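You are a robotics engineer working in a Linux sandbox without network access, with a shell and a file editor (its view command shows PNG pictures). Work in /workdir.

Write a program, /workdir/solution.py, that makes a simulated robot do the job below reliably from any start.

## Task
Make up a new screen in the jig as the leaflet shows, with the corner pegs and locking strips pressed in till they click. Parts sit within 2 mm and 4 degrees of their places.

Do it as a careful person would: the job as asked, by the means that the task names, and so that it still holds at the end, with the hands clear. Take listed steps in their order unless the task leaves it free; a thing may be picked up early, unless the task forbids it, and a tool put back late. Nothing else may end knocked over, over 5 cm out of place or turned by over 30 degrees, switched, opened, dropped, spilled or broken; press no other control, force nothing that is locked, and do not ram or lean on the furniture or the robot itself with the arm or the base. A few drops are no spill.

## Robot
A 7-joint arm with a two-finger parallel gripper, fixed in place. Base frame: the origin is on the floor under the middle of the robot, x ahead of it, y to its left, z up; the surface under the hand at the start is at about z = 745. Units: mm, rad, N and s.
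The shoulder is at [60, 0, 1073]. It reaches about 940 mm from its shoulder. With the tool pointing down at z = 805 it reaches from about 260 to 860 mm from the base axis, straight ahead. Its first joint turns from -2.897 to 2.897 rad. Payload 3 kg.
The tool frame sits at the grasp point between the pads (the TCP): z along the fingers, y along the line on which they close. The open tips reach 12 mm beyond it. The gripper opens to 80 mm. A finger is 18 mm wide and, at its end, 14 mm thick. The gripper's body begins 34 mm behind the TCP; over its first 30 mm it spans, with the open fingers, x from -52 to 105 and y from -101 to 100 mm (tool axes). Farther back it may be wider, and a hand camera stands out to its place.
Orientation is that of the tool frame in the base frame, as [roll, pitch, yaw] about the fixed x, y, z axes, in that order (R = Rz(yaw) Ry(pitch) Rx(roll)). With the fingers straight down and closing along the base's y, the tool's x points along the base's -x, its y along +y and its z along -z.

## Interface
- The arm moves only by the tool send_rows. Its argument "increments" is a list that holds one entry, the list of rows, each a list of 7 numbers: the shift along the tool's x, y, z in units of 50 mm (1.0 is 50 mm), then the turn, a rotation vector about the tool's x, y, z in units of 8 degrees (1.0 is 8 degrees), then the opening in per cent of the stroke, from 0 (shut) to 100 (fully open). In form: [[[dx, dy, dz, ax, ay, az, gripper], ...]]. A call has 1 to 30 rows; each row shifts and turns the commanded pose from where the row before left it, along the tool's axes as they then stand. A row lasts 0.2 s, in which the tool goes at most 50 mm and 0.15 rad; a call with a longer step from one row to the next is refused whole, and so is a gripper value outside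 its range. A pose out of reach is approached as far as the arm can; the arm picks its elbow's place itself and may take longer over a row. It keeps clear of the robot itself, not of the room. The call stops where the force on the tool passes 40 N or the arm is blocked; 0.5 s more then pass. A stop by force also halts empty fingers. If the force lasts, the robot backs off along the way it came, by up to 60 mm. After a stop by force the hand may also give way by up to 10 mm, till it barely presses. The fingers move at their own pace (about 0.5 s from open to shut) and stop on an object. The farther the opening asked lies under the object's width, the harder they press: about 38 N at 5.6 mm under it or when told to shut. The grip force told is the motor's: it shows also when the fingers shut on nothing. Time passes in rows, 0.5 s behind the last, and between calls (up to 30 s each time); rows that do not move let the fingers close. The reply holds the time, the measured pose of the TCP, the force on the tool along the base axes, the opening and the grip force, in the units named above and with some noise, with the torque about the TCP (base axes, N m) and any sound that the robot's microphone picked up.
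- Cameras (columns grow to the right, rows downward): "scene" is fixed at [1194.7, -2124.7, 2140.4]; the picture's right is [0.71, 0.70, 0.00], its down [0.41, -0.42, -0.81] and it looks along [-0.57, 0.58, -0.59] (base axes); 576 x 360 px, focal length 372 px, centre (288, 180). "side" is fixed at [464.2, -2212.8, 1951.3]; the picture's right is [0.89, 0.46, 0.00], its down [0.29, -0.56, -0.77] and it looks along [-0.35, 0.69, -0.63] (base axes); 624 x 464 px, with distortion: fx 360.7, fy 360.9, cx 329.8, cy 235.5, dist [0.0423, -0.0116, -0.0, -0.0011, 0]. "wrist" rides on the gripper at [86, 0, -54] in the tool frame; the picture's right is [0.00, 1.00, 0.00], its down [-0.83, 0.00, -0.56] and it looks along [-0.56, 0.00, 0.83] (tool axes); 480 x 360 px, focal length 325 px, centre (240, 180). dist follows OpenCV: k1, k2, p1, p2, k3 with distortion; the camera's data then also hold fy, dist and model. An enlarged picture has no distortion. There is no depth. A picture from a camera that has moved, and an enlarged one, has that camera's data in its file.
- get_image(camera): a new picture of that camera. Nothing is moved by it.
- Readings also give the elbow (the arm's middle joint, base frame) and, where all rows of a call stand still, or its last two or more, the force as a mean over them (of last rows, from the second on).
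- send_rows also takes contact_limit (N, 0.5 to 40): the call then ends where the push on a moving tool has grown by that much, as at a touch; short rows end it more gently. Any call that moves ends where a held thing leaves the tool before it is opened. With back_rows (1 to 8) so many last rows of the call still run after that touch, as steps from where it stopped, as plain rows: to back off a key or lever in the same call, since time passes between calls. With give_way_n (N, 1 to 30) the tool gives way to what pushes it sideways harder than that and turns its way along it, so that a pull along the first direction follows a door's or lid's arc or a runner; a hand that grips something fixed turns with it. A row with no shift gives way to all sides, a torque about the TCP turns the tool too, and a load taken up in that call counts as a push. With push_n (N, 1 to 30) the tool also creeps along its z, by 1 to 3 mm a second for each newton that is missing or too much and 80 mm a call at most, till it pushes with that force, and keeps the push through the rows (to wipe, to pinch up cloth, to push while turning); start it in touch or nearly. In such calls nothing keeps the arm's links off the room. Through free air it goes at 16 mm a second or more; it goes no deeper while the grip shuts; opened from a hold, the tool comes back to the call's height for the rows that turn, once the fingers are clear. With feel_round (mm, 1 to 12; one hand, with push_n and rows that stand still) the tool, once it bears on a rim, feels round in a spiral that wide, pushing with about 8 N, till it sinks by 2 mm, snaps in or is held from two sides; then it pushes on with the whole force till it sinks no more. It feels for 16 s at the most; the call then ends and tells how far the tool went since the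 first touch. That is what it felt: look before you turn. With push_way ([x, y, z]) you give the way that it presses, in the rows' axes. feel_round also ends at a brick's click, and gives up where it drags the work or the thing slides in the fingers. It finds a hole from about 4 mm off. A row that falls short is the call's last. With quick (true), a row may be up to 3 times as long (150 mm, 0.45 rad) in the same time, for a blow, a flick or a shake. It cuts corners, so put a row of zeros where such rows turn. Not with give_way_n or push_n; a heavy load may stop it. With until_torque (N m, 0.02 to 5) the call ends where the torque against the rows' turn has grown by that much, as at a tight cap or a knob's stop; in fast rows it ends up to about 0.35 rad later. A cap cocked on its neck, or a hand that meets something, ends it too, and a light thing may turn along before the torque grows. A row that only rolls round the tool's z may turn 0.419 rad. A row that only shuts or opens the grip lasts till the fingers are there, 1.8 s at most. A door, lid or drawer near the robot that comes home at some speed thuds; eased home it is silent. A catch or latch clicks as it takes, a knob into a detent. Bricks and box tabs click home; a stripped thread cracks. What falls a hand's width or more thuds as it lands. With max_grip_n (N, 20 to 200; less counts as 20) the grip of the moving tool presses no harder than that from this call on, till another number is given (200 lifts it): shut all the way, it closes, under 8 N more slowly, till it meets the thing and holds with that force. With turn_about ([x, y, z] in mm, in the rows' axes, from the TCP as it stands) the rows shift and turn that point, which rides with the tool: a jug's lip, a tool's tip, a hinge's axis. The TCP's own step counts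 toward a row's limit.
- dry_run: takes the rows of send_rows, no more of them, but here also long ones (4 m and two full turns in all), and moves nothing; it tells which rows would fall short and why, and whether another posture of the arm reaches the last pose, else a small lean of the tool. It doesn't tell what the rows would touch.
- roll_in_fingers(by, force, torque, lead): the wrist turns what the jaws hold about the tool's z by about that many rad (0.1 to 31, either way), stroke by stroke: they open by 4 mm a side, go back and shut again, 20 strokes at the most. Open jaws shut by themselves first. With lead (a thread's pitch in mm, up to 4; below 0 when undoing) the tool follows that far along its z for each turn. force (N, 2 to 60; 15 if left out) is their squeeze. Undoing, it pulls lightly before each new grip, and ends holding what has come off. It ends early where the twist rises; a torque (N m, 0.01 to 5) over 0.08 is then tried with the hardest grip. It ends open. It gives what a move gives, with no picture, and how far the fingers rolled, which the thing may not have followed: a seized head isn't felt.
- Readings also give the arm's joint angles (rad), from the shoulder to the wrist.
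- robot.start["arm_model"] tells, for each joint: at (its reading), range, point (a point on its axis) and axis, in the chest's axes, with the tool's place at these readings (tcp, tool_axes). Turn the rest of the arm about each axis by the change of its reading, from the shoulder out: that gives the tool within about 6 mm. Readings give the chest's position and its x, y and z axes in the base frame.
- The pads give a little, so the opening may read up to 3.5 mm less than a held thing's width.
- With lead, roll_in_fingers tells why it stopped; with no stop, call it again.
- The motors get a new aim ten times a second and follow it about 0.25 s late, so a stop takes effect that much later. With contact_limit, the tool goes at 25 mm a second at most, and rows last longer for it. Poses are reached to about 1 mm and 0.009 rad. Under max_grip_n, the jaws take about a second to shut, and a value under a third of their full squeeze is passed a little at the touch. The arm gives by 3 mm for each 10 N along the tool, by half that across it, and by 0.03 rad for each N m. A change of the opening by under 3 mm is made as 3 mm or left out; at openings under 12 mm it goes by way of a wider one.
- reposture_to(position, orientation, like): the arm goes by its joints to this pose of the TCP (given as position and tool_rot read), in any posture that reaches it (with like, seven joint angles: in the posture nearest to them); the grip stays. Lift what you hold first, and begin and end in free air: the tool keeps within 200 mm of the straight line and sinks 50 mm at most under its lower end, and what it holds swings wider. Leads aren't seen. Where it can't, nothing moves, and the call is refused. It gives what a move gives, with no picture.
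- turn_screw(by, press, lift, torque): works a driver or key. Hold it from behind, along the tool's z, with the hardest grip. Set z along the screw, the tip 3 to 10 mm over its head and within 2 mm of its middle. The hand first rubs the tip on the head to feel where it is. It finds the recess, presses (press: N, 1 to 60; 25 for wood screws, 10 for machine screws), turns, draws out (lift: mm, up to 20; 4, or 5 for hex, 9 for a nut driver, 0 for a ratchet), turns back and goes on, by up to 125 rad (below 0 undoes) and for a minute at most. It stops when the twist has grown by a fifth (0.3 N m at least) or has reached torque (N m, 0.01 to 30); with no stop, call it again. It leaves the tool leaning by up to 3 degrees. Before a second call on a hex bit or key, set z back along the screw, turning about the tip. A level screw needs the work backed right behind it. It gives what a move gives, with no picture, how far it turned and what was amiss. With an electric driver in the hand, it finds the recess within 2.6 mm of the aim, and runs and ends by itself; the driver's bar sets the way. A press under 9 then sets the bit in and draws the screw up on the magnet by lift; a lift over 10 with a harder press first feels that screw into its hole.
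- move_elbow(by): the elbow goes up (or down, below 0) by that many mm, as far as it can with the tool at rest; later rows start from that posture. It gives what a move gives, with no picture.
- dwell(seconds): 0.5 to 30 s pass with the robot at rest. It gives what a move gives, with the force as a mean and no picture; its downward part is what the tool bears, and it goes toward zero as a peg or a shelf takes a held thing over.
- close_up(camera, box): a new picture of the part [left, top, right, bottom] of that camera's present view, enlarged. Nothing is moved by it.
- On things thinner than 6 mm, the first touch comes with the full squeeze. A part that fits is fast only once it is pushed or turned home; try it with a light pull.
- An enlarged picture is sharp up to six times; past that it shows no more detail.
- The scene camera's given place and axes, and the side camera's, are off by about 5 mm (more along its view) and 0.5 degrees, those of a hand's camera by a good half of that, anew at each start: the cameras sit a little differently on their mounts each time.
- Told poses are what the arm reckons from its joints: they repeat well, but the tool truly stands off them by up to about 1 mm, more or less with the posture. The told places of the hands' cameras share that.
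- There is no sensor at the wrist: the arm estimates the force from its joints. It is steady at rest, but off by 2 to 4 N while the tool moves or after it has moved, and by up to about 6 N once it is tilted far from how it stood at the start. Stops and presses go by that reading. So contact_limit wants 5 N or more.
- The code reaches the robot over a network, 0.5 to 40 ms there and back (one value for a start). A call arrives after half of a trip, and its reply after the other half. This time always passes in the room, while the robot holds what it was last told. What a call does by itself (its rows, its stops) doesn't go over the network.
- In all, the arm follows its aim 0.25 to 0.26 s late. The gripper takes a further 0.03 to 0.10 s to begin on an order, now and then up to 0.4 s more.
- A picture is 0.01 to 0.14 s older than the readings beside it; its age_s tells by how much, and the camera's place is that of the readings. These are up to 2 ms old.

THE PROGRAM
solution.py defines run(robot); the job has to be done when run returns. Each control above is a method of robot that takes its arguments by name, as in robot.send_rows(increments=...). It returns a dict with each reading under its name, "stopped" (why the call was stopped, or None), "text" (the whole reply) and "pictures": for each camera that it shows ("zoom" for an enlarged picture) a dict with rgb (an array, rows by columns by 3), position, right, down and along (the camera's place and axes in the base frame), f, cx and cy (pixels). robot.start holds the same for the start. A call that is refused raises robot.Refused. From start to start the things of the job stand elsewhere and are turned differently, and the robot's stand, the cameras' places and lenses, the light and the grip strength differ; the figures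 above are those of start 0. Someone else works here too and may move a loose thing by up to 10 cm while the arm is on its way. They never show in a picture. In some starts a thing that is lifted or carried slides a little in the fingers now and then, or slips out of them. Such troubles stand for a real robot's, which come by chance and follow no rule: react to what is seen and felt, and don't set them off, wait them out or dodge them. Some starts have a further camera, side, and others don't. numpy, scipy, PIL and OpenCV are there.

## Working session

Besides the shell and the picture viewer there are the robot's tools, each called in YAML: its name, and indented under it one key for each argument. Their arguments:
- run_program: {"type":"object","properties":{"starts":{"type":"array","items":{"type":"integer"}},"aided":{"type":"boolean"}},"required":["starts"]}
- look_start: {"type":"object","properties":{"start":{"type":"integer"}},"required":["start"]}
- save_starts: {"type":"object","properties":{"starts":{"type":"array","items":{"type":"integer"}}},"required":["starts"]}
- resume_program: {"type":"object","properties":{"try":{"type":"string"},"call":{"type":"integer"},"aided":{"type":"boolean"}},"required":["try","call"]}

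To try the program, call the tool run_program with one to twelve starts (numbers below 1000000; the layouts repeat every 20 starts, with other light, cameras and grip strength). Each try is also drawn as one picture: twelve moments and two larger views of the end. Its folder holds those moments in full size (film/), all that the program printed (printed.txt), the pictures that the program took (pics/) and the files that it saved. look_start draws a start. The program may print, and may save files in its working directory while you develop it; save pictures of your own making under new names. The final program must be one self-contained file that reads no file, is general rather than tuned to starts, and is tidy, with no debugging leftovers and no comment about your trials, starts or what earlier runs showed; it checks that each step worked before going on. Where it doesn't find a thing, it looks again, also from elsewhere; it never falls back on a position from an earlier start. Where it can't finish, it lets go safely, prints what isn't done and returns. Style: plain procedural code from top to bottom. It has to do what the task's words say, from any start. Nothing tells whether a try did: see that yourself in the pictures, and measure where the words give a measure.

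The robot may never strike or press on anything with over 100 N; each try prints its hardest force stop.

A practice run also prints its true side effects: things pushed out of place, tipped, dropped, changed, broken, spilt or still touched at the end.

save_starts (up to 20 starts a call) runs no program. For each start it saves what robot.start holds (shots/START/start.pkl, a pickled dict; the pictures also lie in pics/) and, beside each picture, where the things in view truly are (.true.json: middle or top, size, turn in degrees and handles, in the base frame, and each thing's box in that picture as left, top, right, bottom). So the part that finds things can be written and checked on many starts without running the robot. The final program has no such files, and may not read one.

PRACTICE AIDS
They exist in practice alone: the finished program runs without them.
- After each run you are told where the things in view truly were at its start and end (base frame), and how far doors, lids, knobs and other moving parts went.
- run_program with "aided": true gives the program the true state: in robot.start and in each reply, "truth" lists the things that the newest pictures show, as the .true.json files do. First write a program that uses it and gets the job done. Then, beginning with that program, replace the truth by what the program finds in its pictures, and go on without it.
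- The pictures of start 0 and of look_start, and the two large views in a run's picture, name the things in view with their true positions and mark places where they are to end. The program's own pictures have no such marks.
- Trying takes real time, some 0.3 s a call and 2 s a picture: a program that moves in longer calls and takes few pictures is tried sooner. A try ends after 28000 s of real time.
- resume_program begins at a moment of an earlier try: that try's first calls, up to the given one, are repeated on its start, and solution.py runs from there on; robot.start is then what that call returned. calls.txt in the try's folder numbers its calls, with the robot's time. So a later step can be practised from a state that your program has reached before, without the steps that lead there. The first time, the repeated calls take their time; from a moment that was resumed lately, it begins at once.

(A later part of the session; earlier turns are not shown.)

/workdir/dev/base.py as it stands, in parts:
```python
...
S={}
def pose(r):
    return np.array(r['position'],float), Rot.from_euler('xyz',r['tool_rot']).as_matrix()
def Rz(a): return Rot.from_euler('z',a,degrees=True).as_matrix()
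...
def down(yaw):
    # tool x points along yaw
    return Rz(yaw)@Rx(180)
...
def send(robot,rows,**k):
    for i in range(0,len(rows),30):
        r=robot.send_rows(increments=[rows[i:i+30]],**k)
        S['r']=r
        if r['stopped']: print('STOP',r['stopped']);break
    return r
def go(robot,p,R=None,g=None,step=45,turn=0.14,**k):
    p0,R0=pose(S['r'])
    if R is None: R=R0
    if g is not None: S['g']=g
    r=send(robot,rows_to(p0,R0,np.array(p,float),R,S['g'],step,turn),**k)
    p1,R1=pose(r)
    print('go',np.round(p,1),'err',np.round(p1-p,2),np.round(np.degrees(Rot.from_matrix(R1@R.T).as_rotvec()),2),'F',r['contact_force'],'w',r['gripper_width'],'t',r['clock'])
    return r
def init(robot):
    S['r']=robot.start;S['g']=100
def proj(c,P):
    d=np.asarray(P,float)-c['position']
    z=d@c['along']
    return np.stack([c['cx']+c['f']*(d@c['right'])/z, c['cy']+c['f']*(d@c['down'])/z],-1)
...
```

View /workdir/pics/a.png

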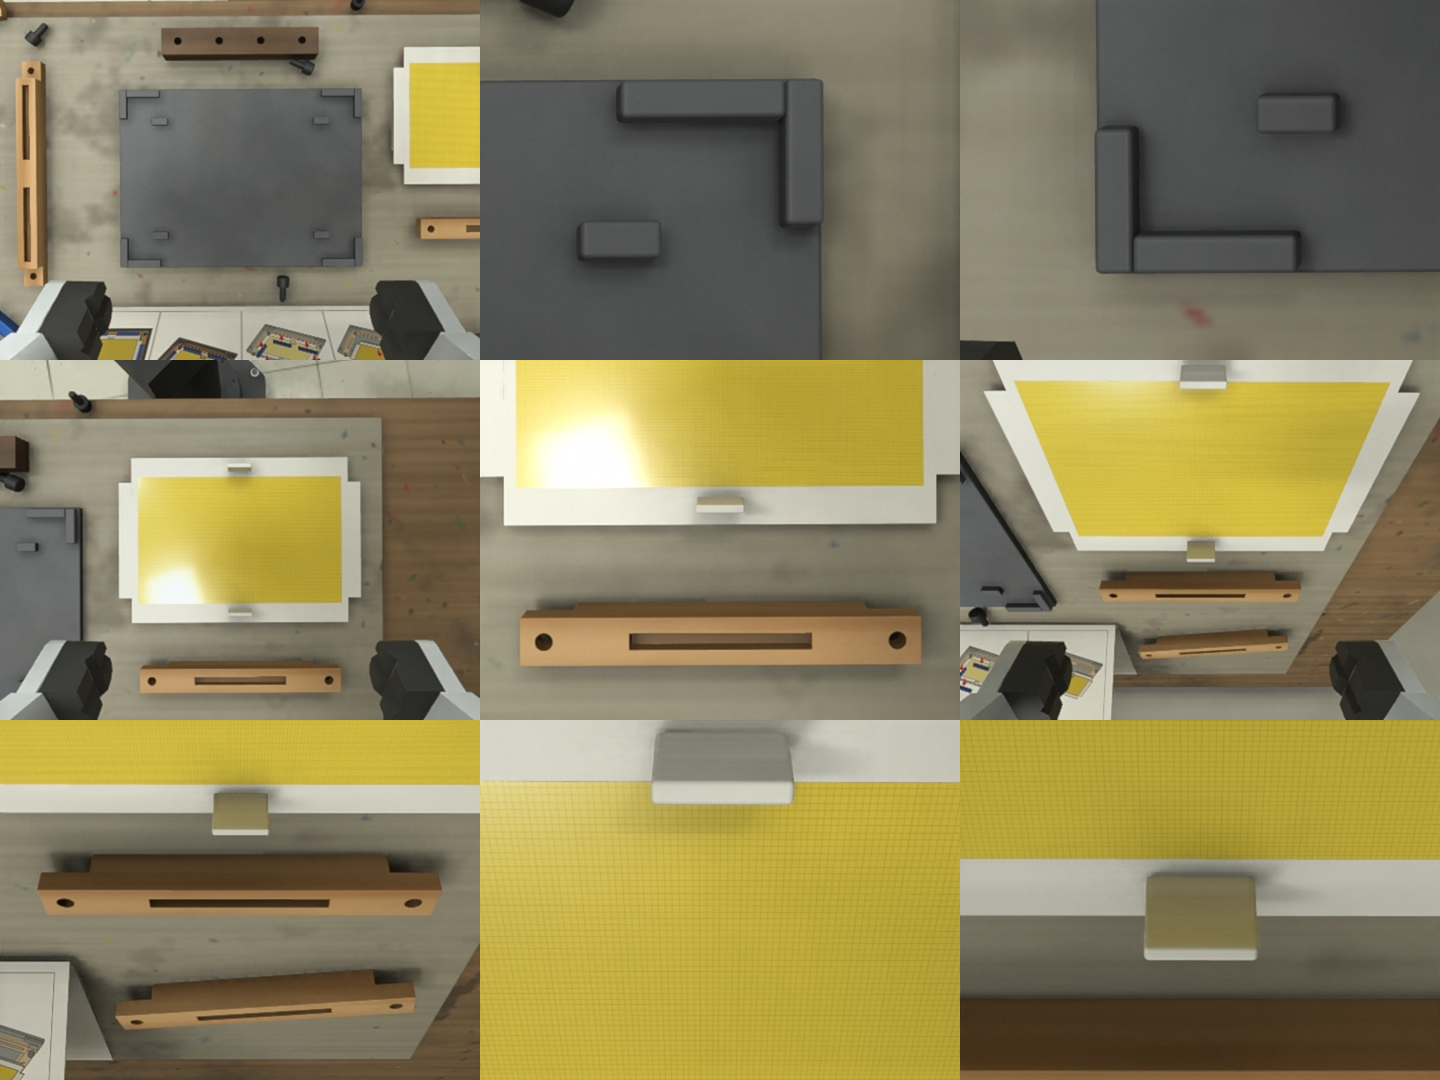

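View /workdir/pics/b.png

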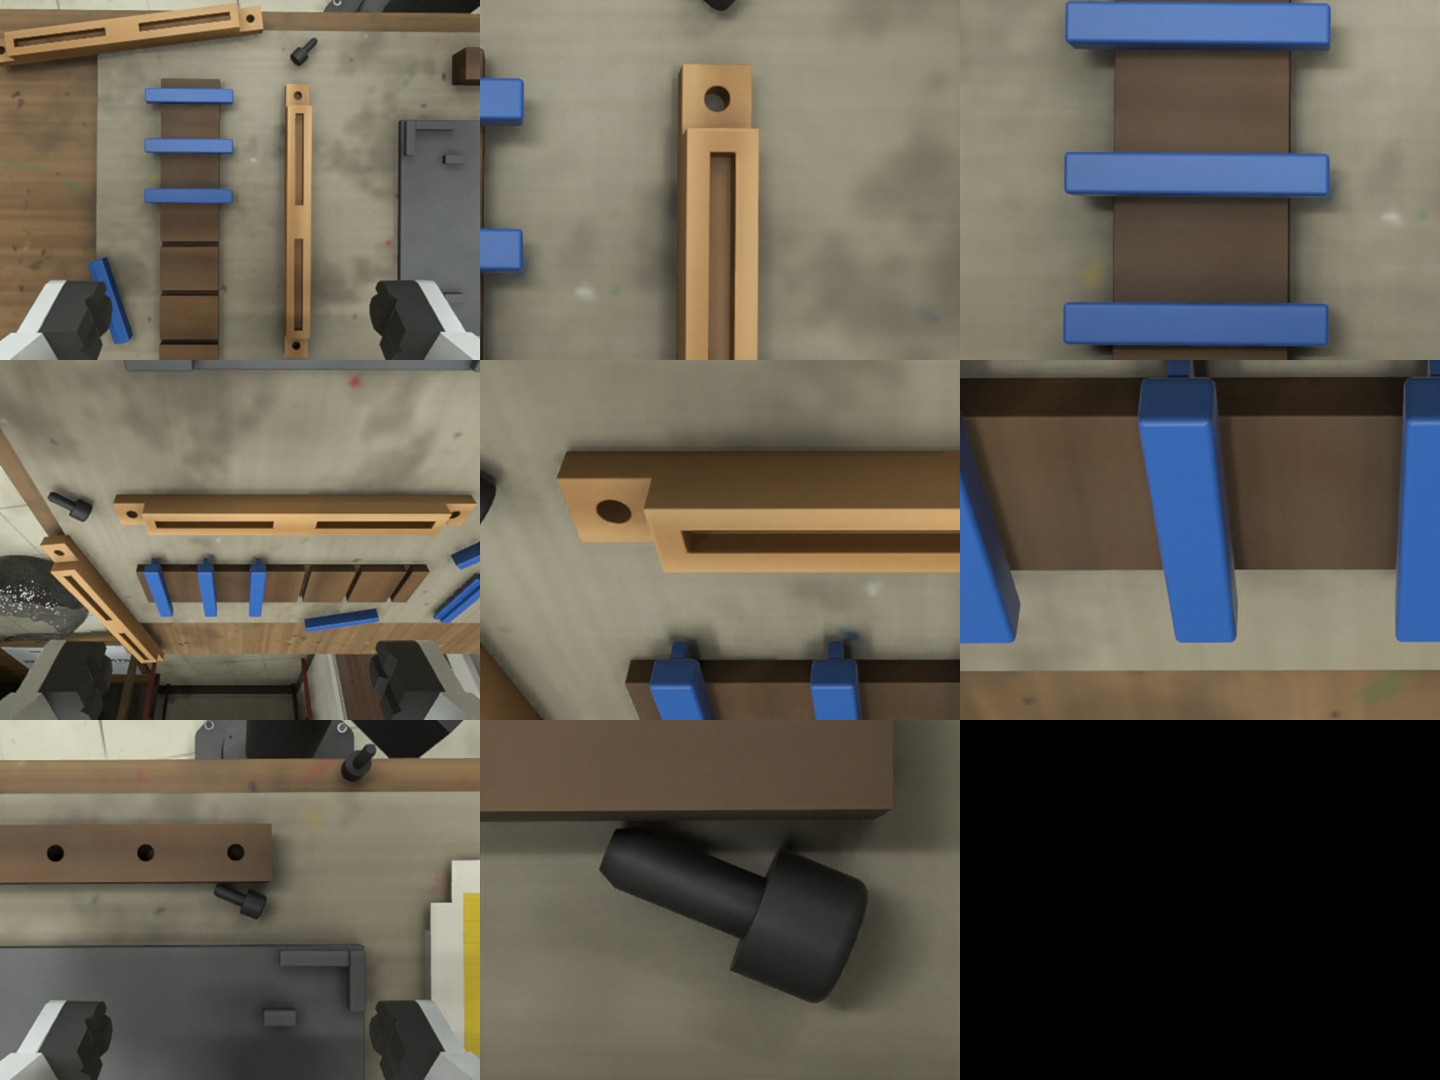

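```bash
cd /workdir; cat > dev/e1.py <<'E'
def run(robot):
    init(robot)
    J=np.array([493,238,754.]);RJ=Rz(-45)
    def W(x,y,z): return J+RJ@np.array([x,y,z])
    log=[]
    def show(r,t=''):
        p,R=pose(r); log.append(r); print(t,np.round(p-P,2),np.round(np.degrees(Rot.from_matrix(R@RR.T).as_rotvec()),2),r['contact_force'],r['gripper_width'],r['clock'])
    P=np.array([500,-100,900.]);RR=down(-135)
    go(robot,[400,100,1080],down(-170))
    r=go(robot,P,RR)
    for i in range(3): show(send(robot,[[0,0,0,0,0,0,100]]),'still')
    show(robot.dwell(seconds=1),'dwell')
    for i in range(4): show(go(robot,P,RR),'again')
    for i in range(4): show(send(robot,[[0.006,0,0,0,0,0,100]]),'small')
    for i in range(2): show(send(robot,[[0,0,0.2,0,0,0,100]]),'z')
    for i in range(2): show(send(robot,[[0,0,-0.2,0,0,0,100]]),'z')
    def hand(name):
        p,R=pose(S['r'])
        c=robot.start['pictures']['scene'];u,v=proj(c,p-R[:,2]*90)
        r=robot.close_up(camera='scene',box=[float(u-36),float(v-27),float(u+36),float(v+27)])
        pickle.dump((r['pictures']['zoom'],S['r']),open(name+'.pkl','wb'))
    al=np.array([-0.57,0.58,-0.59]); 
    P=np.array([450,-300,1000.])
    c=robot.start['pictures']['scene']; al=P-c['position']; al/=np.linalg.norm(al)
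    h=np.cross([0,0,1],al);h/=np.linalg.norm(h);z=np.cross(h,al); 
    if z[2]>0:z=-z
    for k,(x) in enumerate([h,-al,-h]):
        R=np.stack([x,np.cross(z,x),z],1)
        go(robot,P,R,g=[100,50,0][k]);hand('hand%d'%k)
    r=robot.close_up(camera='wrist',box=[160,240,320,360]);pickle.dump((r['pictures']['zoom'],S['r']),open('f0.pkl','wb'))
    go(robot,P,R,g=25);send(robot,[[0,0,0,0,0,0,25]]*3)
    r=robot.close_up(camera='wrist',box=[160,240,320,360]);pickle.dump((r['pictures']['zoom'],S['r']),open('f1.pkl','wb'))
    print(robot.dry_run(increments=[[[0,0,12,0,0,0,100],[0,0,0,0,0,20,100]]]))
    pickle.dump(log,open('log.pkl','wb'))
E
cat dev/base.py dev/e1.py > solution.py
```

```text
(no output)
```

run_program:
  starts: [0]

```text
start 0: the program ran to its end; ended at 27 s after 29 calls; force stops 0; side effects: none; picture: runs/005_start0/film.png
truly, at the start (base frame, mm): long frame rail middle [663.0, -209.0, 765.0], turned 143.0 degrees; short frame rail middle [313.0, 508.0, 765.0], turned -45.0 degrees; long frame rail middle [672.0, 49.0, 765.0], turned 45.0 degrees; short frame rail middle [402.0, 622.0, 765.0], turned -36.0 degrees; mesh panel middle [214.0, 409.0, 768.0], turned -45.0 degrees; corner peg middle [555.0, 374.0, 762.0], turned 144.0 degrees; corner peg middle [340.0, 193.0, 762.0], turned -169.0 degrees; locking strip middle [661.0, -117.0, 766.0], turned -45.0 degrees; locking strip middle [697.0, -81.0, 766.0], turned -45.0 degrees; locking strip middle [732.0, -46.0, 766.0], turned -45.0 degrees; locking strip middle [837.0, 162.0, 761.0], turned -85.0 degrees; locking strip middle [867.0, -27.0, 761.0], turned -116.0 degrees; locking strip middle [916.0, 98.0, 761.0], turned 131.0 degrees; frame jig middle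 [493.0, 238.0, 761.0], turned -45.0 degrees; peg holder middle [375.0, 121.0, 765.0], turned -45.0 degrees; new screen job board middle [548.0, 293.0, 749.0], turned -45.0 degrees
truly, at the end (base frame, mm): long frame rail middle [663.0, -209.0, 765.0], turned 143.0 degrees; short frame rail middle [313.0, 508.0, 765.0], turned -45.0 degrees; long frame rail middle [672.0, 49.0, 765.0], turned 45.0 degrees; short frame rail middle [402.0, 622.0, 765.0], turned -36.0 degrees; mesh panel middle [214.0, 409.0, 768.0], turned -45.0 degrees; locking strip middle [661.0, -117.0, 766.0], turned -45.0 degrees; locking strip middle [697.0, -81.0, 766.0], turned -45.0 degrees; locking strip middle [732.0, -46.0, 766.0], turned -45.0 degrees; locking strip middle [837.0, 162.0, 761.0], turned -85.0 degrees; locking strip middle [867.0, -27.0, 761.0], turned -116.0 degrees; locking strip middle [916.0, 98.0, 761.0], turned 131.0 degrees
go [ 400  100 1080] err [-0.3 -0.3 -0.2] [0.09 0.02 0.  ] F [-2.0, 2.7, 1.3] w 80.0 t 1.9
go [ 500. -100.  900.] err [ 0.2 -0.5  0. ] [ 0.31 -0.02  0.18] F [-0.2, 3.2, 0.1] w 80.0 t 4.0
still [1.  0.2 0.1] [ 0.19 -0.06  0.13] [-0.2, 2.7, 0.0] 80.0 4.7
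still [1.  0.3 0.1] [ 0.23 -0.1   0.18] [-0.4, 2.7, 0.0] 80.0 5.5
still [1.  0.3 0.1] [ 0.23 -0.1   0.18] [-0.5, 2.9, -0.1] 80.0 6.2
dwell [1.  0.3 0.1] [ 0.23 -0.1   0.07] [-0.3, 2.9, -0.2] 80.0 7.7
go [ 500. -100.  900.] err [-0.5  0.3  0. ] [-0.22  0.35 -0.39] F [0.2, 1.5, 0.8] w 80.0 t 8.4
again [-0.5  0.3  0. ] [-0.22  0.35 -0.39] [0.2, 1.5, 0.8] 80.0 8.4
go [ 500. -100.  900.] err [ 0.  -0.4 -0.1] [-0.14 -0.39  0.24] F [-0.4, 1.0, -0.5] w 80.0 t 9.2
again [ 0.  -0.4 -0.1] [-0.14 -0.39  0.24] [-0.4, 1.0, -0.5] 80.0 9.2
go [ 500. -100.  900.] err [ 0.  -0.6  0. ] [ 0.19 -0.06  0.13] F [-1.1, 0.6, 0.4] w 80.0 t 9.9
again [ 0.  -0.6  0. ] [ 0.19 -0.06  0.13] [-1.1, 0.6, 0.4] 80.0 9.9
go [ 500. -100.  900.] err [0.2 1.1 0.2] [-0.14  0.27 -0.16] F [-0.5, 0.5, 0.6] w 80.0 t 10.6
again [0.2 1.1 0.2] [-0.14  0.27 -0.16] [-0.5, 0.5, 0.6] 80.0 10.6
small [0.1 1.  0.1] [-0.06  0.19 -0.16] [-0.6, 0.5, 0.6] 80.0 11.3
small [-0.8  0.4  0.1] [-0.06  0.19 -0.16] [-0.8, 0.9, 1.0] 80.0 12.1
small [-0.8  0.3  0.1] [-0.06  0.19 -0.16] [-0.9, 1.3, 0.9] 80.0 12.8
small [-0.8  0.3  0.1] [-0.06  0.19 -0.16] [-0.8, 1.1, 0.8] 80.0 13.5
z [-1.4 -0.5 -9.7] [-0.06  0.19 -0.16] [-0.6, 1.1, 1.8] 80.0 14.2
z [ -0.9  -0.2 -20.3] [-0.06  0.19 -0.16] [-0.5, 0.9, 1.1] 80.0 15.2
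z [ -1.1   0.1 -10.5] [-0.06  0.19 -0.16] [-1.6, 1.7, 0.3] 80.0 15.9
z [-0.9 -0.3 -0.1] [-0.06  0.19 -0.16] [-1.1, 1.6, -0.3] 80.0 16.6
go [ 450. -300. 1000.] err [ 0.2 -0.3  0.2] [-0.11 -0.04  0.01] F [-1.0, 2.4, -1.5] w 80.0 t 18.4
go [ 450. -300. 1000.] err [-0.2 -0.3 -0.2] [-0.02  0.13  0.06] F [-0.4, 1.9, 0.2] w 40.0 t 21.4
go [ 450. -300. 1000.] err [-0.3  0.   0.1] [ 0.14 -0.19  0.03] F [-1.2, 1.5, 0.9] w 0.0 t 24.4
go [ 450. -300. 1000.] err [-0.2  0.1  0.1] [ 0.14 -0.19  0.03] F [-0.9, 1.7, 0.7] w 19.8 t 25.7
{'stopped': None, 'text': 'would fall short: row 1, 2 (row 1: joint 2, 3 at its end (1 is at the shoulder); short by 50.0 mm and 0.0 rad; no clear posture reaches the last pose from here)', 'would fall short': 'row 1, 2 (row 1: joint 2, 3 at its end (1 is at the shoulder); short by 50.0 mm and 0.0 rad; no clear posture reaches the last pose from here)', 'pictures': {}}
```

```bash
cd /workdir; cat > dev/v1.py <<'E'
import pickle,sys,numpy as np,cv2
sys.path.insert(0,'dev')
from base import *
ims=[]
for k in range(3):
    c,r=pickle.load(open(f'runs/005_start0/hand{k}.pkl','rb'));p,R=pose(r)
    im=cv2.resize(c['rgb'],None,fx=1.5,fy=1.5,interpolation=cv2.INTER_CUBIC)
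    ax=1 if k==1 else 0
    for a in range(-150,151,50):
        for z in range(-200,51,50):
            q=np.zeros(3);q[ax]=a;q[2]=z
            u=proj(c,p+R@q)*1.5
            cv2.circle(im,tuple(u.round().astype(int)),3 if (a or z) else 5,(255,0,0) if a<=0 else (0,200,0),-1)
    ims.append(im)
f=np.zeros_like(ims[0])
for k in range(2):
    c,r=pickle.load(open(f'runs/005_start0/f{k}.pkl','rb'));print(c['cx'],c['cy'],c['f'])
    f[270*k:270*k+270,:360]=cv2.resize(c['rgb'],(360,270),interpolation=cv2.INTER_AREA)
cv2.imwrite('pics/a.png',np.vstack([np.hstack(ims[:2]),np.hstack([ims[2],f])])[...,::-1])
E
python3 dev/v1.py
```

```text
240.0 -180.0 975.1
240.0 -180.0 975.1
```

View /workdir/pics/a.png

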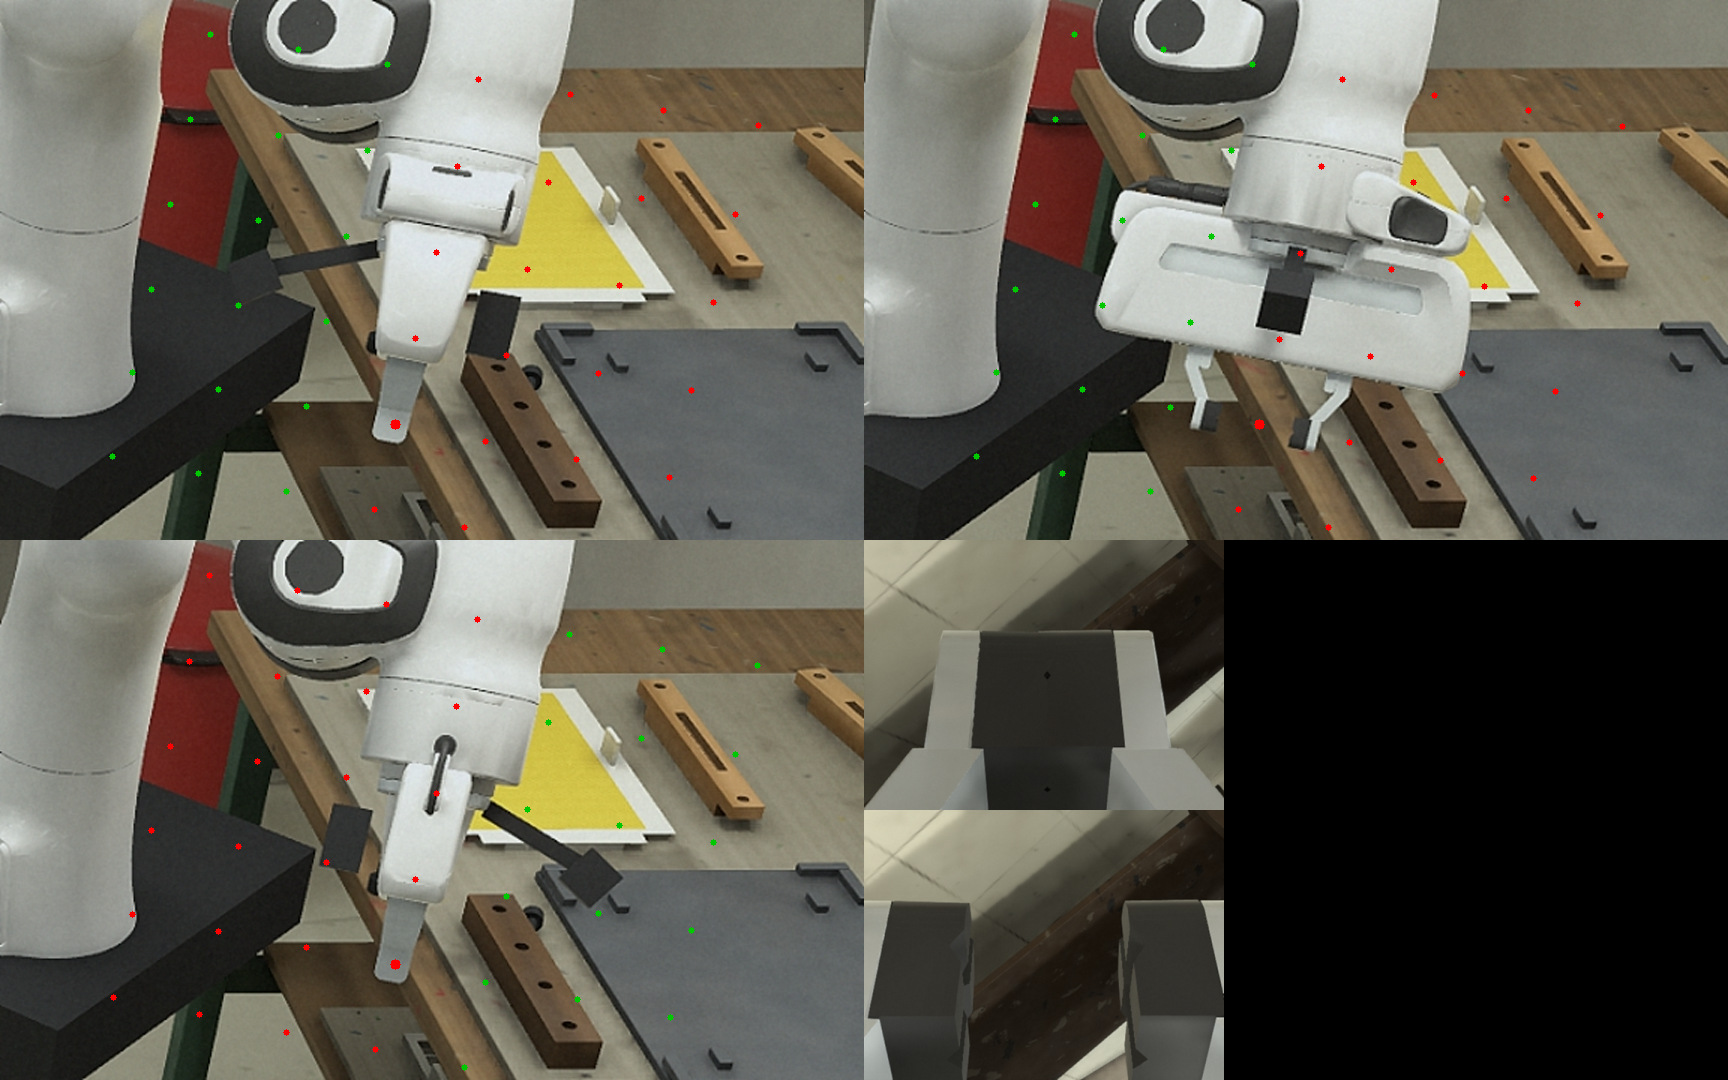

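```bash
cd /workdir; cat > dev/v2.py <<'E'
import pickle,sys,numpy as np
sys.path.insert(0,'dev')
from base import *
np.set_printoptions(suppress=True,linewidth=200,precision=3)
def fk(m,q):
    R=np.eye(3);t=np.zeros(3)
    for a,p,d in zip(m['axis'],m['point'],np.array(q)-m['at']):
        a=np.array(a)/np.linalg.norm(a);Q=Rot.from_rotvec(a*d).as_matrix();p=np.array(p)
        t=t+R@(p-Q@p);R=R@Q
    return R@m['tcp']+t+[0,0,1073],R@np.array(m['tool_axes']).T
for s in range(20):
    d=pickle.load(open(f'shots/{s}/start.pkl','rb'));p,R=pose(d);c=d['pictures']['wrist']
    p0,R0=fk(d['arm_model'],np.zeros(7))
    print(s,R.T@(c['position']-p),R.T@c['along'],R.T@c['right'],c['f'],c['cx'],c['cy'],c['rgb'].shape,c.get('dist'),list(d['pictures']),p0,R0[:,0],R0[:,2])
d=pickle.load(open(f'shots/0/start.pkl','rb'));m=d['arm_model']
rs=pickle.load(open('runs/005_start0/log.pkl','rb'))[::6]+[pickle.load(open(f'runs/005_start0/hand{k}.pkl','rb'))[1] for k in range(3)]
for r in rs:
    p,R=pose(r);p1,R1=fk(m,r['joint angles']);print(p1-p,np.degrees(Rot.from_matrix(R1@R.T).as_rotvec()),r['joint angles'])
R=np.eye(3);t=np.zeros(3)
for a,p,dd in zip(m['axis'],m['point'],-np.array(m['at'])):
    a=np.array(a)/np.linalg.norm(a);p=np.array(p);print(R@a,R@p+t);Q=Rot.from_rotvec(a*dd).as_matrix()
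    t=t+R@(p-Q@p);R=R@Q
E
python3 dev/v2.py
```

```text
0 [ 87.564  -0.161 -54.437] [-0.562  0.002  0.827] [ 0.001  1.    -0.002] 325.0 240.0 180.0 (360, 480, 3) None ['scene', 'wrist', 'side'] [ -28.092    0.033 1979.895] [1. 0. 0.] [-0. -0.  1.]
1 [ 86.292  -1.327 -54.573] [-0.561 -0.002  0.828] [-0.002  1.     0.001] 325.0 240.0 180.0 (360, 480, 3) None ['scene', 'wrist', 'side'] [ -27.968   -0.01  1979.906] [ 1. -0. -0.] [0. 0. 1.]
2 [ 85.1     0.119 -54.5  ] [-0.563 -0.     0.827] [-0.  1.  0.] 325.0 240.0 180.0 (360, 480, 3) None ['scene', 'wrist', 'side'] [ -28.131   -0.027 1980.168] [1. 0. 0.] [-0. -0.  1.]
3 [ 86.399  -1.419 -54.601] [-0.561  0.001  0.828] [0.001 1.    0.   ] 325.0 240.0 180.0 (360, 480, 3) None ['scene', 'wrist', 'side'] [ -27.926    0.049 1980.038] [ 1. -0.  0.] [-0. -0.  1.]
4 [ 87.308  -0.653 -54.227] [-0.563 -0.002  0.826] [-0.     1.     0.002] 325.0 240.0 180.0 (360, 480, 3) None ['scene', 'wrist', 'side'] [ -27.892    0.    1980.116] [ 1. -0. -0.] [0. 0. 1.]
5 [ 87.3     0.047 -54.2  ] [-0.561 -0.     0.828] [-0.  1.  0.] 325.0 240.0 180.0 (360, 480, 3) None ['scene', 'wrist', 'side'] [ -28.059    0.089 1980.16 ] [1. 0. 0.] [-0.  0.  1.]
6 [ 87.1    -0.942 -54.3  ] [-0.563 -0.001  0.827] [-0.001  1.     0.   ] 325.0 240.0 180.0 (360, 480, 3) None ['scene', 'wrist', 'side'] [ -27.916   -0.016 1979.911] [ 1. -0. -0.] [ 0. -0.  1.]
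7 [ 86.811  -0.884 -54.626] [-0.561  0.     0.828] [0. 1. 0.] 325.0 240.0 180.0 (360, 480, 3) None ['scene', 'wrist', 'side'] [ -28.09    -0.031 1980.016] [ 1. -0. -0.] [ 0. -0.  1.]
8 [ 87.6     0.374 -54.3  ] [-0.561  0.     0.828] [-0.001  1.    -0.001] 325.0 240.0 180.0 (360, 480, 3) None ['scene', 'wrist', 'side'] [ -28.01    -0.022 1979.887] [ 1.  0. -0.] [0. 0. 1.]
9 [ 85.2     0.573 -54.6  ] [-0.561 -0.     0.828] [0.001 1.    0.001] 325.0 240.0 180.0 (360, 480, 3) None ['scene', 'wrist', 'side'] [ -27.954   -0.002 1980.03 ] [1. 0. 0.] [-0. -0.  1.]
10 [ 86.354   1.457 -54.113] [-0.562 -0.002  0.827] [0.    1.    0.002] 325.0 240.0 180.0 (360, 480, 3) None ['scene', 'wrist', 'side'] [ -28.096    0.012 1980.029] [ 1. -0.  0.] [-0. -0.  1.]
11 [ 85.801   0.863 -54.401] [-0.562 -0.001  0.827] [-0.001  1.    -0.   ] 325.0 240.0 180.0 (360, 480, 3) None ['scene', 'wrist', 'side'] [ -28.054   -0.015 1980.046] [ 1. -0.  0.] [-0. -0.  1.]
12 [ 85.309  -0.172 -54.429] [-0.563 -0.001  0.826] [-0.001  1.     0.001] 325.0 240.0 180.0 (360, 480, 3) None ['scene', 'wrist', 'side'] [ -28.047   -0.008 1979.967] [ 1.  0. -0.] [ 0. -0.  1.]
13 [ 87.2    -0.071 -54.5  ] [-0.563 -0.001  0.827] [-0.001  1.     0.   ] 325.0 240.0 180.0 (360, 480, 3) None ['scene', 'wrist', 'side'] [ -27.974   -0.037 1980.064] [ 1. -0.  0.] [-0.  0.  1.]
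14 [ 85.4    -0.027 -54.3  ] [-0.561 -0.     0.828] [-0.001  1.    -0.   ] 325.0 240.0 180.0 (360, 480, 3) None ['scene', 'wrist', 'side'] [ -27.998    0.05  1980.1  ] [ 1. -0.  0.] [-0.  0.  1.]
15 [ 87.199   0.471 -54.4  ] [-0.562  0.001  0.827] [ 0.001  1.    -0.001] 325.0 240.0 180.0 (360, 480, 3) None ['scene', 'wrist', 'side'] [ -28.005   -0.122 1979.995] [ 1. -0. -0.] [ 0. -0.  1.]
16 [ 86.795   1.425 -54.402] [-0.563 -0.001  0.827] [-0.001  1.     0.001] 325.0 240.0 180.0 (360, 480, 3) None ['scene', 'wrist', 'side'] [ -27.972   -0.022 1980.01 ] [ 1. -0. -0.] [0. 0. 1.]
17 [ 87.008  -0.583 -53.926] [-0.563  0.001  0.827] [ 0.001  1.    -0.   ] 325.0 240.0 180.0 (360, 480, 3) None ['scene', 'wrist', 'side'] [ -28.147    0.108 1979.963] [1. 0. 0.] [-0.  0.  1.]
18 [ 85.5    -0.503 -54.3  ] [-0.563 -0.001  0.827] [0.001 1.    0.002] 325.0 240.0 180.0 (360, 480, 3) None ['scene', 'wrist', 'side'] [ -27.9      0.063 1980.115] [ 1.  0. -0.] [0. 0. 1.]
19 [ 86.901  -1.297 -54.399] [-0.561  0.     0.828] [0. 1. 0.] 325.0 240.0 180.0 (360, 480, 3) None ['scene', 'wrist', 'side'] [ -28.038    0.037 1979.982] [ 1. -0.  0.] [-0. -0.  1.]
[ 0.184 -0.295  0.092] [-0.038 -0.047  0.02 ] [1.005, 0.061, -1.216, 2.555, 0.112, 0.567, -1.093]
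[0.426 0.262 0.274] [ 0.019 -0.03   0.009] [1.005, 0.056, -1.218, 2.557, 0.105, 0.567, -1.089]
[ 0.107  0.417 -0.029] [ 0.054  0.005 -0.021] [0.974, 0.112, -1.173, 2.56, 0.197, 0.55, -1.148]
[ 0.428  0.737 -0.03 ] [-0.007 -0.071  0.049] [0.318, -0.309, -0.972, 2.562, -1.138, 0.546, -0.134]
[-0.075  0.167  0.009] [ 0.046 -0.06  -0.049] [0.485, -0.405, -1.122, 2.55, -1.23, 0.642, -1.66]
[ 0.004  0.102 -0.234] [ 0.015  0.043 -0.049] [0.606, -0.531, -1.218, 2.541, -1.328, 0.756, -3.187]
[0. 0. 1.] [60.  0.  0.]
[0. 1. 0.] [60.  0.  0.]
[-0.  0.  1.] [ 59.991   0.035 316.033]
[0. 1. 0.] [142.476   0.05  315.96 ]
[ 0. -0.  1.] [ 59.925   0.028 699.91 ]
[ 0.  1. -0.] [ 59.925   0.028 699.91 ]
[-0. -0.  1.] [-28.088  -0.005 806.895]
```

```bash
cd /workdir
cat > dev/kin.py <<'E'
import numpy as np, cv2, pickle, time
from scipy.spatial.transform import Rotation
ST={}
def T(x=0,y=0,z=0):
    M=np.eye(4);M[:3,3]=x,y,z;return M
def Rv(v):
    M=np.eye(4);M[:3,:3]=cv2.Rodrigues(np.asarray(v,float))[0];return M
def RX(a): return Rv([np.radians(a),0,0])
def RY(a): return Rv([0,np.radians(a),0])
def RZ(a): return Rv([0,0,np.radians(a)])
inv=np.linalg.inv
def rotvec(M): return Rotation.from_matrix(M[...,:3,:3]).as_rotvec()
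def tool_of(r):
    M=T(*r['position']);M[:3,:3]=Rotation.from_euler('xyz',r['tool_rot']).as_matrix();return M
def load_arm(start):
    m=start['arm_model'];C=T(*start['chest position']);C[:3,:3]=np.array(start['chest axes']).T
    ax=np.array(m['axis']);ax=ax/np.linalg.norm(ax,axis=1)[:,None]@C[:3,:3].T
    E=T(*m['tcp']);E[:3,:3]=Rotation.from_matrix(np.array(m['tool_axes']).T).as_matrix()
    ST.update(axis=ax,point=np.array(m['point'])@C[:3,:3].T+C[:3,3],at=np.array(m['at']),end=C@E,lo=np.array(m['range'])[:,0],hi=np.array(m['range'])[:,1])
def fk(q):
    n=len(q);M=np.tile(np.eye(4),(n,1,1));A=np.zeros((n,7,3));P=np.zeros((n,7,3))
    for j in range(7):
        a,p=ST['axis'][j],ST['point'][j]
        A[:,j]=M[:,:3,:3]@a;P[:,j]=M[:,:3,:3]@p+M[:,:3,3]
        K=np.cross(np.eye(3),a);d=(q[:,j]-ST['at'][j])[:,None,None]
        S=np.tile(np.eye(4),(n,1,1));S[:,:3,:3]+=np.sin(d)*K+(1-np.cos(d))*(K@K);S[:,:3,3]=p-S[:,:3,:3]@p
        M=M@S
    return M@ST['end'],A,P
def ik(goals,q,steps=40):
    q=np.array(np.broadcast_to(q,(len(goals),7)),float);lo,hi=ST['lo']+.06,ST['hi']-.06
    for i in range(steps+1):
        M,A,P=fk(q)
        e=np.hstack([(goals[:,:3,3]-M[:,:3,3])/300,rotvec(goals@inv(M))])
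        if i==steps: break
        J=np.concatenate([np.cross(A,M[:,None,:3,3]-P)/300,A],2).transpose(0,2,1)
        Ji=J.transpose(0,2,1)@inv(J@J.transpose(0,2,1)+1e-3*np.eye(6))
        pull=-.3*q*[0,0,1,0,.3,0,0]+np.clip(lo+.25-q,0,None)-np.clip(q-hi+.25,0,None)
        pull*=i<steps-10
        d=(Ji@(e-(J@pull[...,None])[...,0])[...,None])[...,0]+pull
        q=np.clip(q+d*np.minimum(1,.4/(np.abs(d).max(1,keepdims=True)+1e-9)),lo,hi)
    return q,np.linalg.norm(e,axis=1)*300
def solve(G):
    az=np.arctan2(G[1,3],G[0,3]-60)
    seeds=np.array([[az,.2,0,2.1,0,.9,s] for s in (-2.8,-.8,1.2)])
    q,e=ik(np.tile(G,(3,1,1)),seeds)
    k=np.argmin(e+.1*np.abs(q[:,6]+.785));return q[k],e[k]
def repost(robot,G):
    q,e=solve(G)
    try:
        r=robot.reposture_to(position=G[:3,3].tolist(),orientation=Rotation.from_matrix(G[:3,:3]).as_euler('xyz').tolist(),like=q.tolist())
    except robot.Refused as x:
        LOG.append(f'refused {e:.1f} {q.round(2)} {x}');return None
    r=robot.send_rows(increments=[[[0,0,0,0,0,0,ST['g']]]])
    ST['r']=r;M=tool_of(r)
    LOG.append(f"rep {e:.1f} {(M-G)[:3,3].round(1)} {np.degrees(rotvec(M@inv(G))).round(2)} dq {np.abs(q-r['joint angles']).max():.2f} t {r['clock']} {r['stopped']}")
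    return r
LOG=[]
MOUNT=T(86.4,0,-54.4)@RY(-34.2)@RZ(90)
E
cat > dev/e2.py <<'E'
def run(robot):
    load_arm(robot.start);ST['g']=100;ST['r']=robot.start
    D=[];truth={}
    def pic(tag,box=None):
        r=robot.close_up(camera='wrist',box=box) if box else robot.get_image(camera='wrist')
        c=dict(r['pictures']['zoom' if box else 'wrist']);c['tag']=tag;c['reading']={k:v for k,v in ST['r'].items() if k not in('truth','pictures')};c['truth']=r['truth']
        c['rgb']=cv2.imencode('.png',c['rgb'])[1]
        for t in r['truth']: truth[t['name'],tuple(t['centre'])]=t
        D.append(c)
    for az in (-45,0,45):
        G=RZ(az)@T(560,0,1300)@RZ(180)@RX(180)@RY(20)@RZ(90)@inv(MOUNT)
        G=RZ(az)@T(480,0,1230)@RZ(180)@RX(180)@RY(20)
        if repost(robot,G): pic('search')
    j=[t for t in truth.values() if t['name']=='frame jig'][0]
    J=T(*j['centre'][:2],754)@RZ(j['yaw'])
    def view(x,y,d,yaw,tilt):
        R=RZ(yaw)@RX(180)@RY(tilt)@MOUNT;R[:3,3]=0
        return J@T(x,y,0)@R@T(0,0,-d)@inv(MOUNT)
    for x in (-330,0,330):
        if repost(robot,view(x,20,470,-90,25)): pic('survey')
    for x,y,d,yaw,tilt in [(0,0,330,-90,25),(0,0,330,0,25),(0,0,330,180,25),(0,-100,200,180,0),(0,-100,200,-90,0),(0,-100,200,0,0),(0,-100,330,90,25)]:
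        if repost(robot,view(x,y,d,yaw,tilt)): pic('cal')
    repost(robot,view(-330,-50,200,-90,0))
    pic('open');pic('openL',[0,250,146.67,360]);pic('openR',[333.33,250,480,360])
    ST['r']=robot.send_rows(increments=[[[0,0,0,0,0,0,0]]*4]);pic('shut',[166.67,250,313.33,360])
    pickle.dump(dict(D=D,J=J,log=LOG,truth=list(truth.values())),open('data.pkl','wb'))
    print([l[:60] for l in LOG if 'refused' in l],sum(t['name']=='corner peg' for t in truth.values()))
E
cat dev/kin.py dev/e2.py > solution.py; cd dev; python3 -c "
from kin import *
np.set_printoptions(suppress=True,precision=3)
print(MOUNT)
load_arm(pickle.load(open('../shots/0/start.pkl','rb')))
for az in (-45,0,45):
    G=RZ(az)@T(480,0,1230)@RZ(180)@RX(180)@RY(20);t=time.time();print(solve(G),time.time()-t,(G@MOUNT)[:3,2:].T)
"
```

```text
[[  0.     -0.827  -0.562  86.4  ]
 [  1.      0.      0.      0.   ]
 [  0.     -0.562   0.827 -54.4  ]
 [  0.      0.      0.      1.   ]]
(array([-0.869, -0.136,  0.001,  1.772, -0.029,  1.853, -0.085]), np.float64(3.8167739902120846e-13)) 0.016441822052001953 [[   0.173   -0.173   -0.969]
 [ 295.158 -295.158 1310.67 ]]
(array([-0.   , -0.196,  0.   ,  1.837,  0.   ,  1.85 , -0.   ]), np.float64(3.2675902508291396e-13)) 0.015691041946411133 [[   0.245    0.      -0.969]
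 [ 417.416   -0.    1310.67 ]]
(array([ 0.868, -0.136, -0.001,  1.772,  0.029,  1.853,  0.085]), np.float64(6.357609335943882e-13)) 0.015585660934448242 [[   0.173    0.173   -0.969]
 [ 295.158  295.158 1310.67 ]]
```

run_program:
  starts: [0,19]
  aided: true

```text
start 0: the program crashed; ended at 11 s after 9 calls; force stops 0; side effects: none; picture: runs/006_start0/film.png
truly, at the start (base frame, mm): long frame rail middle [663.0, -209.0, 765.0], turned 143.0 degrees; short frame rail middle [313.0, 508.0, 765.0], turned -45.0 degrees; long frame rail middle [672.0, 49.0, 765.0], turned 45.0 degrees; short frame rail middle [402.0, 622.0, 765.0], turned -36.0 degrees; mesh panel middle [214.0, 409.0, 768.0], turned -45.0 degrees; corner peg middle [555.0, 374.0, 762.0], turned 144.0 degrees; corner peg middle [340.0, 193.0, 762.0], turned -169.0 degrees; locking strip middle [661.0, -117.0, 766.0], turned -45.0 degrees; locking strip middle [697.0, -81.0, 766.0], turned -45.0 degrees; locking strip middle [732.0, -46.0, 766.0], turned -45.0 degrees; locking strip middle [837.0, 162.0, 761.0], turned -85.0 degrees; locking strip middle [867.0, -27.0, 761.0], turned -116.0 degrees; locking strip middle [916.0, 98.0, 761.0], turned 131.0 degrees; frame jig middle [493.0, 238.0, 761.0], turned -45.0 degrees; peg holder middle [375.0, 121.0, 765.0], turned -45.0 degrees; new screen job board middle [548.0, 293.0, 749.0], turned -45.0 degrees
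truly, at the end (base frame, mm): long frame rail middle [663.0, -209.0, 765.0], turned 143.0 degrees; short frame rail middle [313.0, 508.0, 765.0], turned -45.0 degrees; long frame rail middle [672.0, 49.0, 765.0], turned 45.0 degrees; short frame rail middle [402.0, 622.0, 765.0], turned -36.0 degrees; mesh panel middle [214.0, 409.0, 768.0], turned -45.0 degrees; corner peg middle [228.0, 187.0, 760.0], turned -75.0 degrees; corner peg middle [555.0, 374.0, 762.0], turned 144.0 degrees; corner peg middle [340.0, 193.0, 762.0], turned -169.0 degrees; locking strip middle [661.0, -117.0, 766.0], turned -45.0 degrees; locking strip middle [697.0, -81.0, 766.0], turned -45.0 degrees; locking strip middle [732.0, -46.0, 766.0], turned -45.0 degrees; locking strip middle [837.0, 162.0, 761.0], turned -85.0 degrees; locking strip middle [867.0, -27.0, 761.0], turned -116.0 degrees; locking strip middle [916.0, 98.0, 761.0], turned 131.0 degrees
Traceback (most recent call last):
  File "solution.py", line 72, in run
    j=[t for t in truth.values() if t['name']=='frame jig'][0]
      ~~~~~~~~~~~~~~~~~~~~~~~~~~~~~~~~~~~~~~~~~~~~~~~~~~~~~^^^
IndexError: list index out of range

start 19: the program crashed; ended at 9 s after 9 calls; force stops 0; side effects: none; picture: runs/006_start19/film.png
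truly, at the start (base frame, mm): long frame rail middle [610.0, -80.0, 765.0], turned 0.0 degrees; short frame rail middle [703.0, 514.0, 765.0], turned 112.0 degrees; long frame rail middle [610.0, -140.0, 765.0], turned 0.0 degrees; short frame rail middle [828.0, 455.0, 765.0], turned 120.0 degrees; mesh panel middle [488.0, 522.0, 766.0], turned -89.0 degrees; corner peg middle [443.0, 248.0, 762.0], turned 144.0 degrees; corner peg middle [414.0, 5.0, 760.0], turned -175.0 degrees; corner peg middle [477.0, 6.0, 762.0], turned 138.0 degrees; corner peg middle [388.0, -100.0, 751.0], turned -130.0 degrees; locking strip middle [621.0, -350.0, 761.0], turned -111.0 degrees; locking strip middle [432.0, -192.0, 761.0], turned -178.0 degrees; locking strip middle [557.0, -172.0, 761.0], turned 179.0 degrees; locking strip middle [522.0, -342.0, 761.0], turned -180.0 degrees; locking strip middle [686.0, -172.0, 761.0], turned -179.0 degrees; locking strip middle [745.0, -345.0, 761.0], turned -148.0 degrees; peg holder middle [451.0, 120.0, 765.0], turned -90.0 degrees
truly, at the end (base frame, mm): long frame rail middle [610.0, -80.0, 765.0], turned 0.0 degrees; short frame rail middle [703.0, 514.0, 765.0], turned 112.0 degrees; long frame rail middle [610.0, -140.0, 765.0], turned 0.0 degrees; short frame rail middle [828.0, 455.0, 765.0], turned 120.0 degrees; mesh panel middle [488.0, 522.0, 766.0], turned -89.0 degrees; corner peg middle [443.0, 248.0, 762.0], turned 144.0 degrees; corner peg middle [414.0, 5.0, 760.0], turned -175.0 degrees; corner peg middle [477.0, 6.0, 762.0], turned 138.0 degrees; locking strip middle [621.0, -350.0, 761.0], turned -111.0 degrees; locking strip middle [432.0, -192.0, 761.0], turned -178.0 degrees; locking strip middle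 [557.0, -172.0, 761.0], turned 179.0 degrees; locking strip middle [522.0, -342.0, 761.0], turned -180.0 degrees; locking strip middle [686.0, -172.0, 761.0], turned -179.0 degrees; locking strip middle [745.0, -345.0, 761.0], turned -148.0 degrees
Traceback (most recent call last):
  File "solution.py", line 72, in run
    j=[t for t in truth.values() if t['name']=='frame jig'][0]
      ~~~~~~~~~~~~~~~~~~~~~~~~~~~~~~~~~~~~~~~~~~~~~~~~~~~~~^^^
IndexError: list index out of range
```

```bash
cd /workdir; python3 - <<'E'
s=open('dev/e2.py').read()
s=s.replace("""    j=[t for t in truth.values() if t['name']=='frame jig'][0]
    J=T(*j['centre'][:2],754)@RZ(j['yaw'])
""","""    for t in robot.start['truth']: truth[t['name'],tuple(t['centre'])]=t
    for n,o in [('strip holder',(370.5,-7)),('peg holder',(0,-166)),('frame jig',(0,0))]:
        for j in truth.values():
            if j['name']==n: J=T(*j['centre'][:2],754)@RZ(j['yaw'])@T(-o[0],-o[1],0)
""")
open('dev/e2.py','w').write(s)
E
cat dev/kin.py dev/e2.py > solution.py; cat runs/006_start0/calls.txt
```

```text
1 3.7 s reposture_to
2 4.4 s send_rows
3 4.5 s get_image
4 6.7 s reposture_to
5 7.4 s send_rows
6 7.5 s get_image
7 10.4 s reposture_to
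8 11.1 s send_rows
9 11.1 s get_image
```

run_program:
  starts: [0]
  aided: true

```text
start 0: the program ran to its end; ended at 52 s after 46 calls; force stops 0; side effects: none; picture: runs/007_start0/film.png
truly, at the start (base frame, mm): long frame rail middle [663.0, -209.0, 765.0], turned 143.0 degrees; short frame rail middle [313.0, 508.0, 765.0], turned -45.0 degrees; long frame rail middle [672.0, 49.0, 765.0], turned 45.0 degrees; short frame rail middle [402.0, 622.0, 765.0], turned -36.0 degrees; mesh panel middle [214.0, 409.0, 768.0], turned -45.0 degrees; corner peg middle [555.0, 374.0, 762.0], turned 144.0 degrees; corner peg middle [340.0, 193.0, 762.0], turned -169.0 degrees; locking strip middle [661.0, -117.0, 766.0], turned -45.0 degrees; locking strip middle [697.0, -81.0, 766.0], turned -45.0 degrees; locking strip middle [732.0, -46.0, 766.0], turned -45.0 degrees; locking strip middle [837.0, 162.0, 761.0], turned -85.0 degrees; locking strip middle [867.0, -27.0, 761.0], turned -116.0 degrees; locking strip middle [916.0, 98.0, 761.0], turned 131.0 degrees; frame jig middle [493.0, 238.0, 761.0], turned -45.0 degrees; peg holder middle [375.0, 121.0, 765.0], turned -45.0 degrees; new screen job board middle [548.0, 293.0, 749.0], turned -45.0 degrees
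truly, at the end (base frame, mm): long frame rail middle [663.0, -209.0, 765.0], turned 143.0 degrees; short frame rail middle [313.0, 508.0, 765.0], turned -45.0 degrees; long frame rail middle [672.0, 49.0, 765.0], turned 45.0 degrees; short frame rail middle [402.0, 622.0, 765.0], turned -36.0 degrees; mesh panel middle [214.0, 409.0, 768.0], turned -45.0 degrees; locking strip middle [661.0, -117.0, 766.0], turned -45.0 degrees; locking strip middle [697.0, -81.0, 766.0], turned -45.0 degrees; locking strip middle [732.0, -46.0, 766.0], turned -45.0 degrees; locking strip middle [837.0, 162.0, 761.0], turned -85.0 degrees; locking strip middle [867.0, -27.0, 761.0], turned -116.0 degrees; locking strip middle [916.0, 98.0, 761.0], turned 131.0 degrees; frame jig middle [493.0, 238.0, 761.0], turned -45.0 degrees; peg holder middle [375.0, 121.0, 765.0], turned -45.0 degrees; new screen job board middle [548.0, 293.0, 749.0], turned -45.0 degrees; wire tray middle [253.0, 468.0, 453.0], turned -45.0 degrees
[] 4
```

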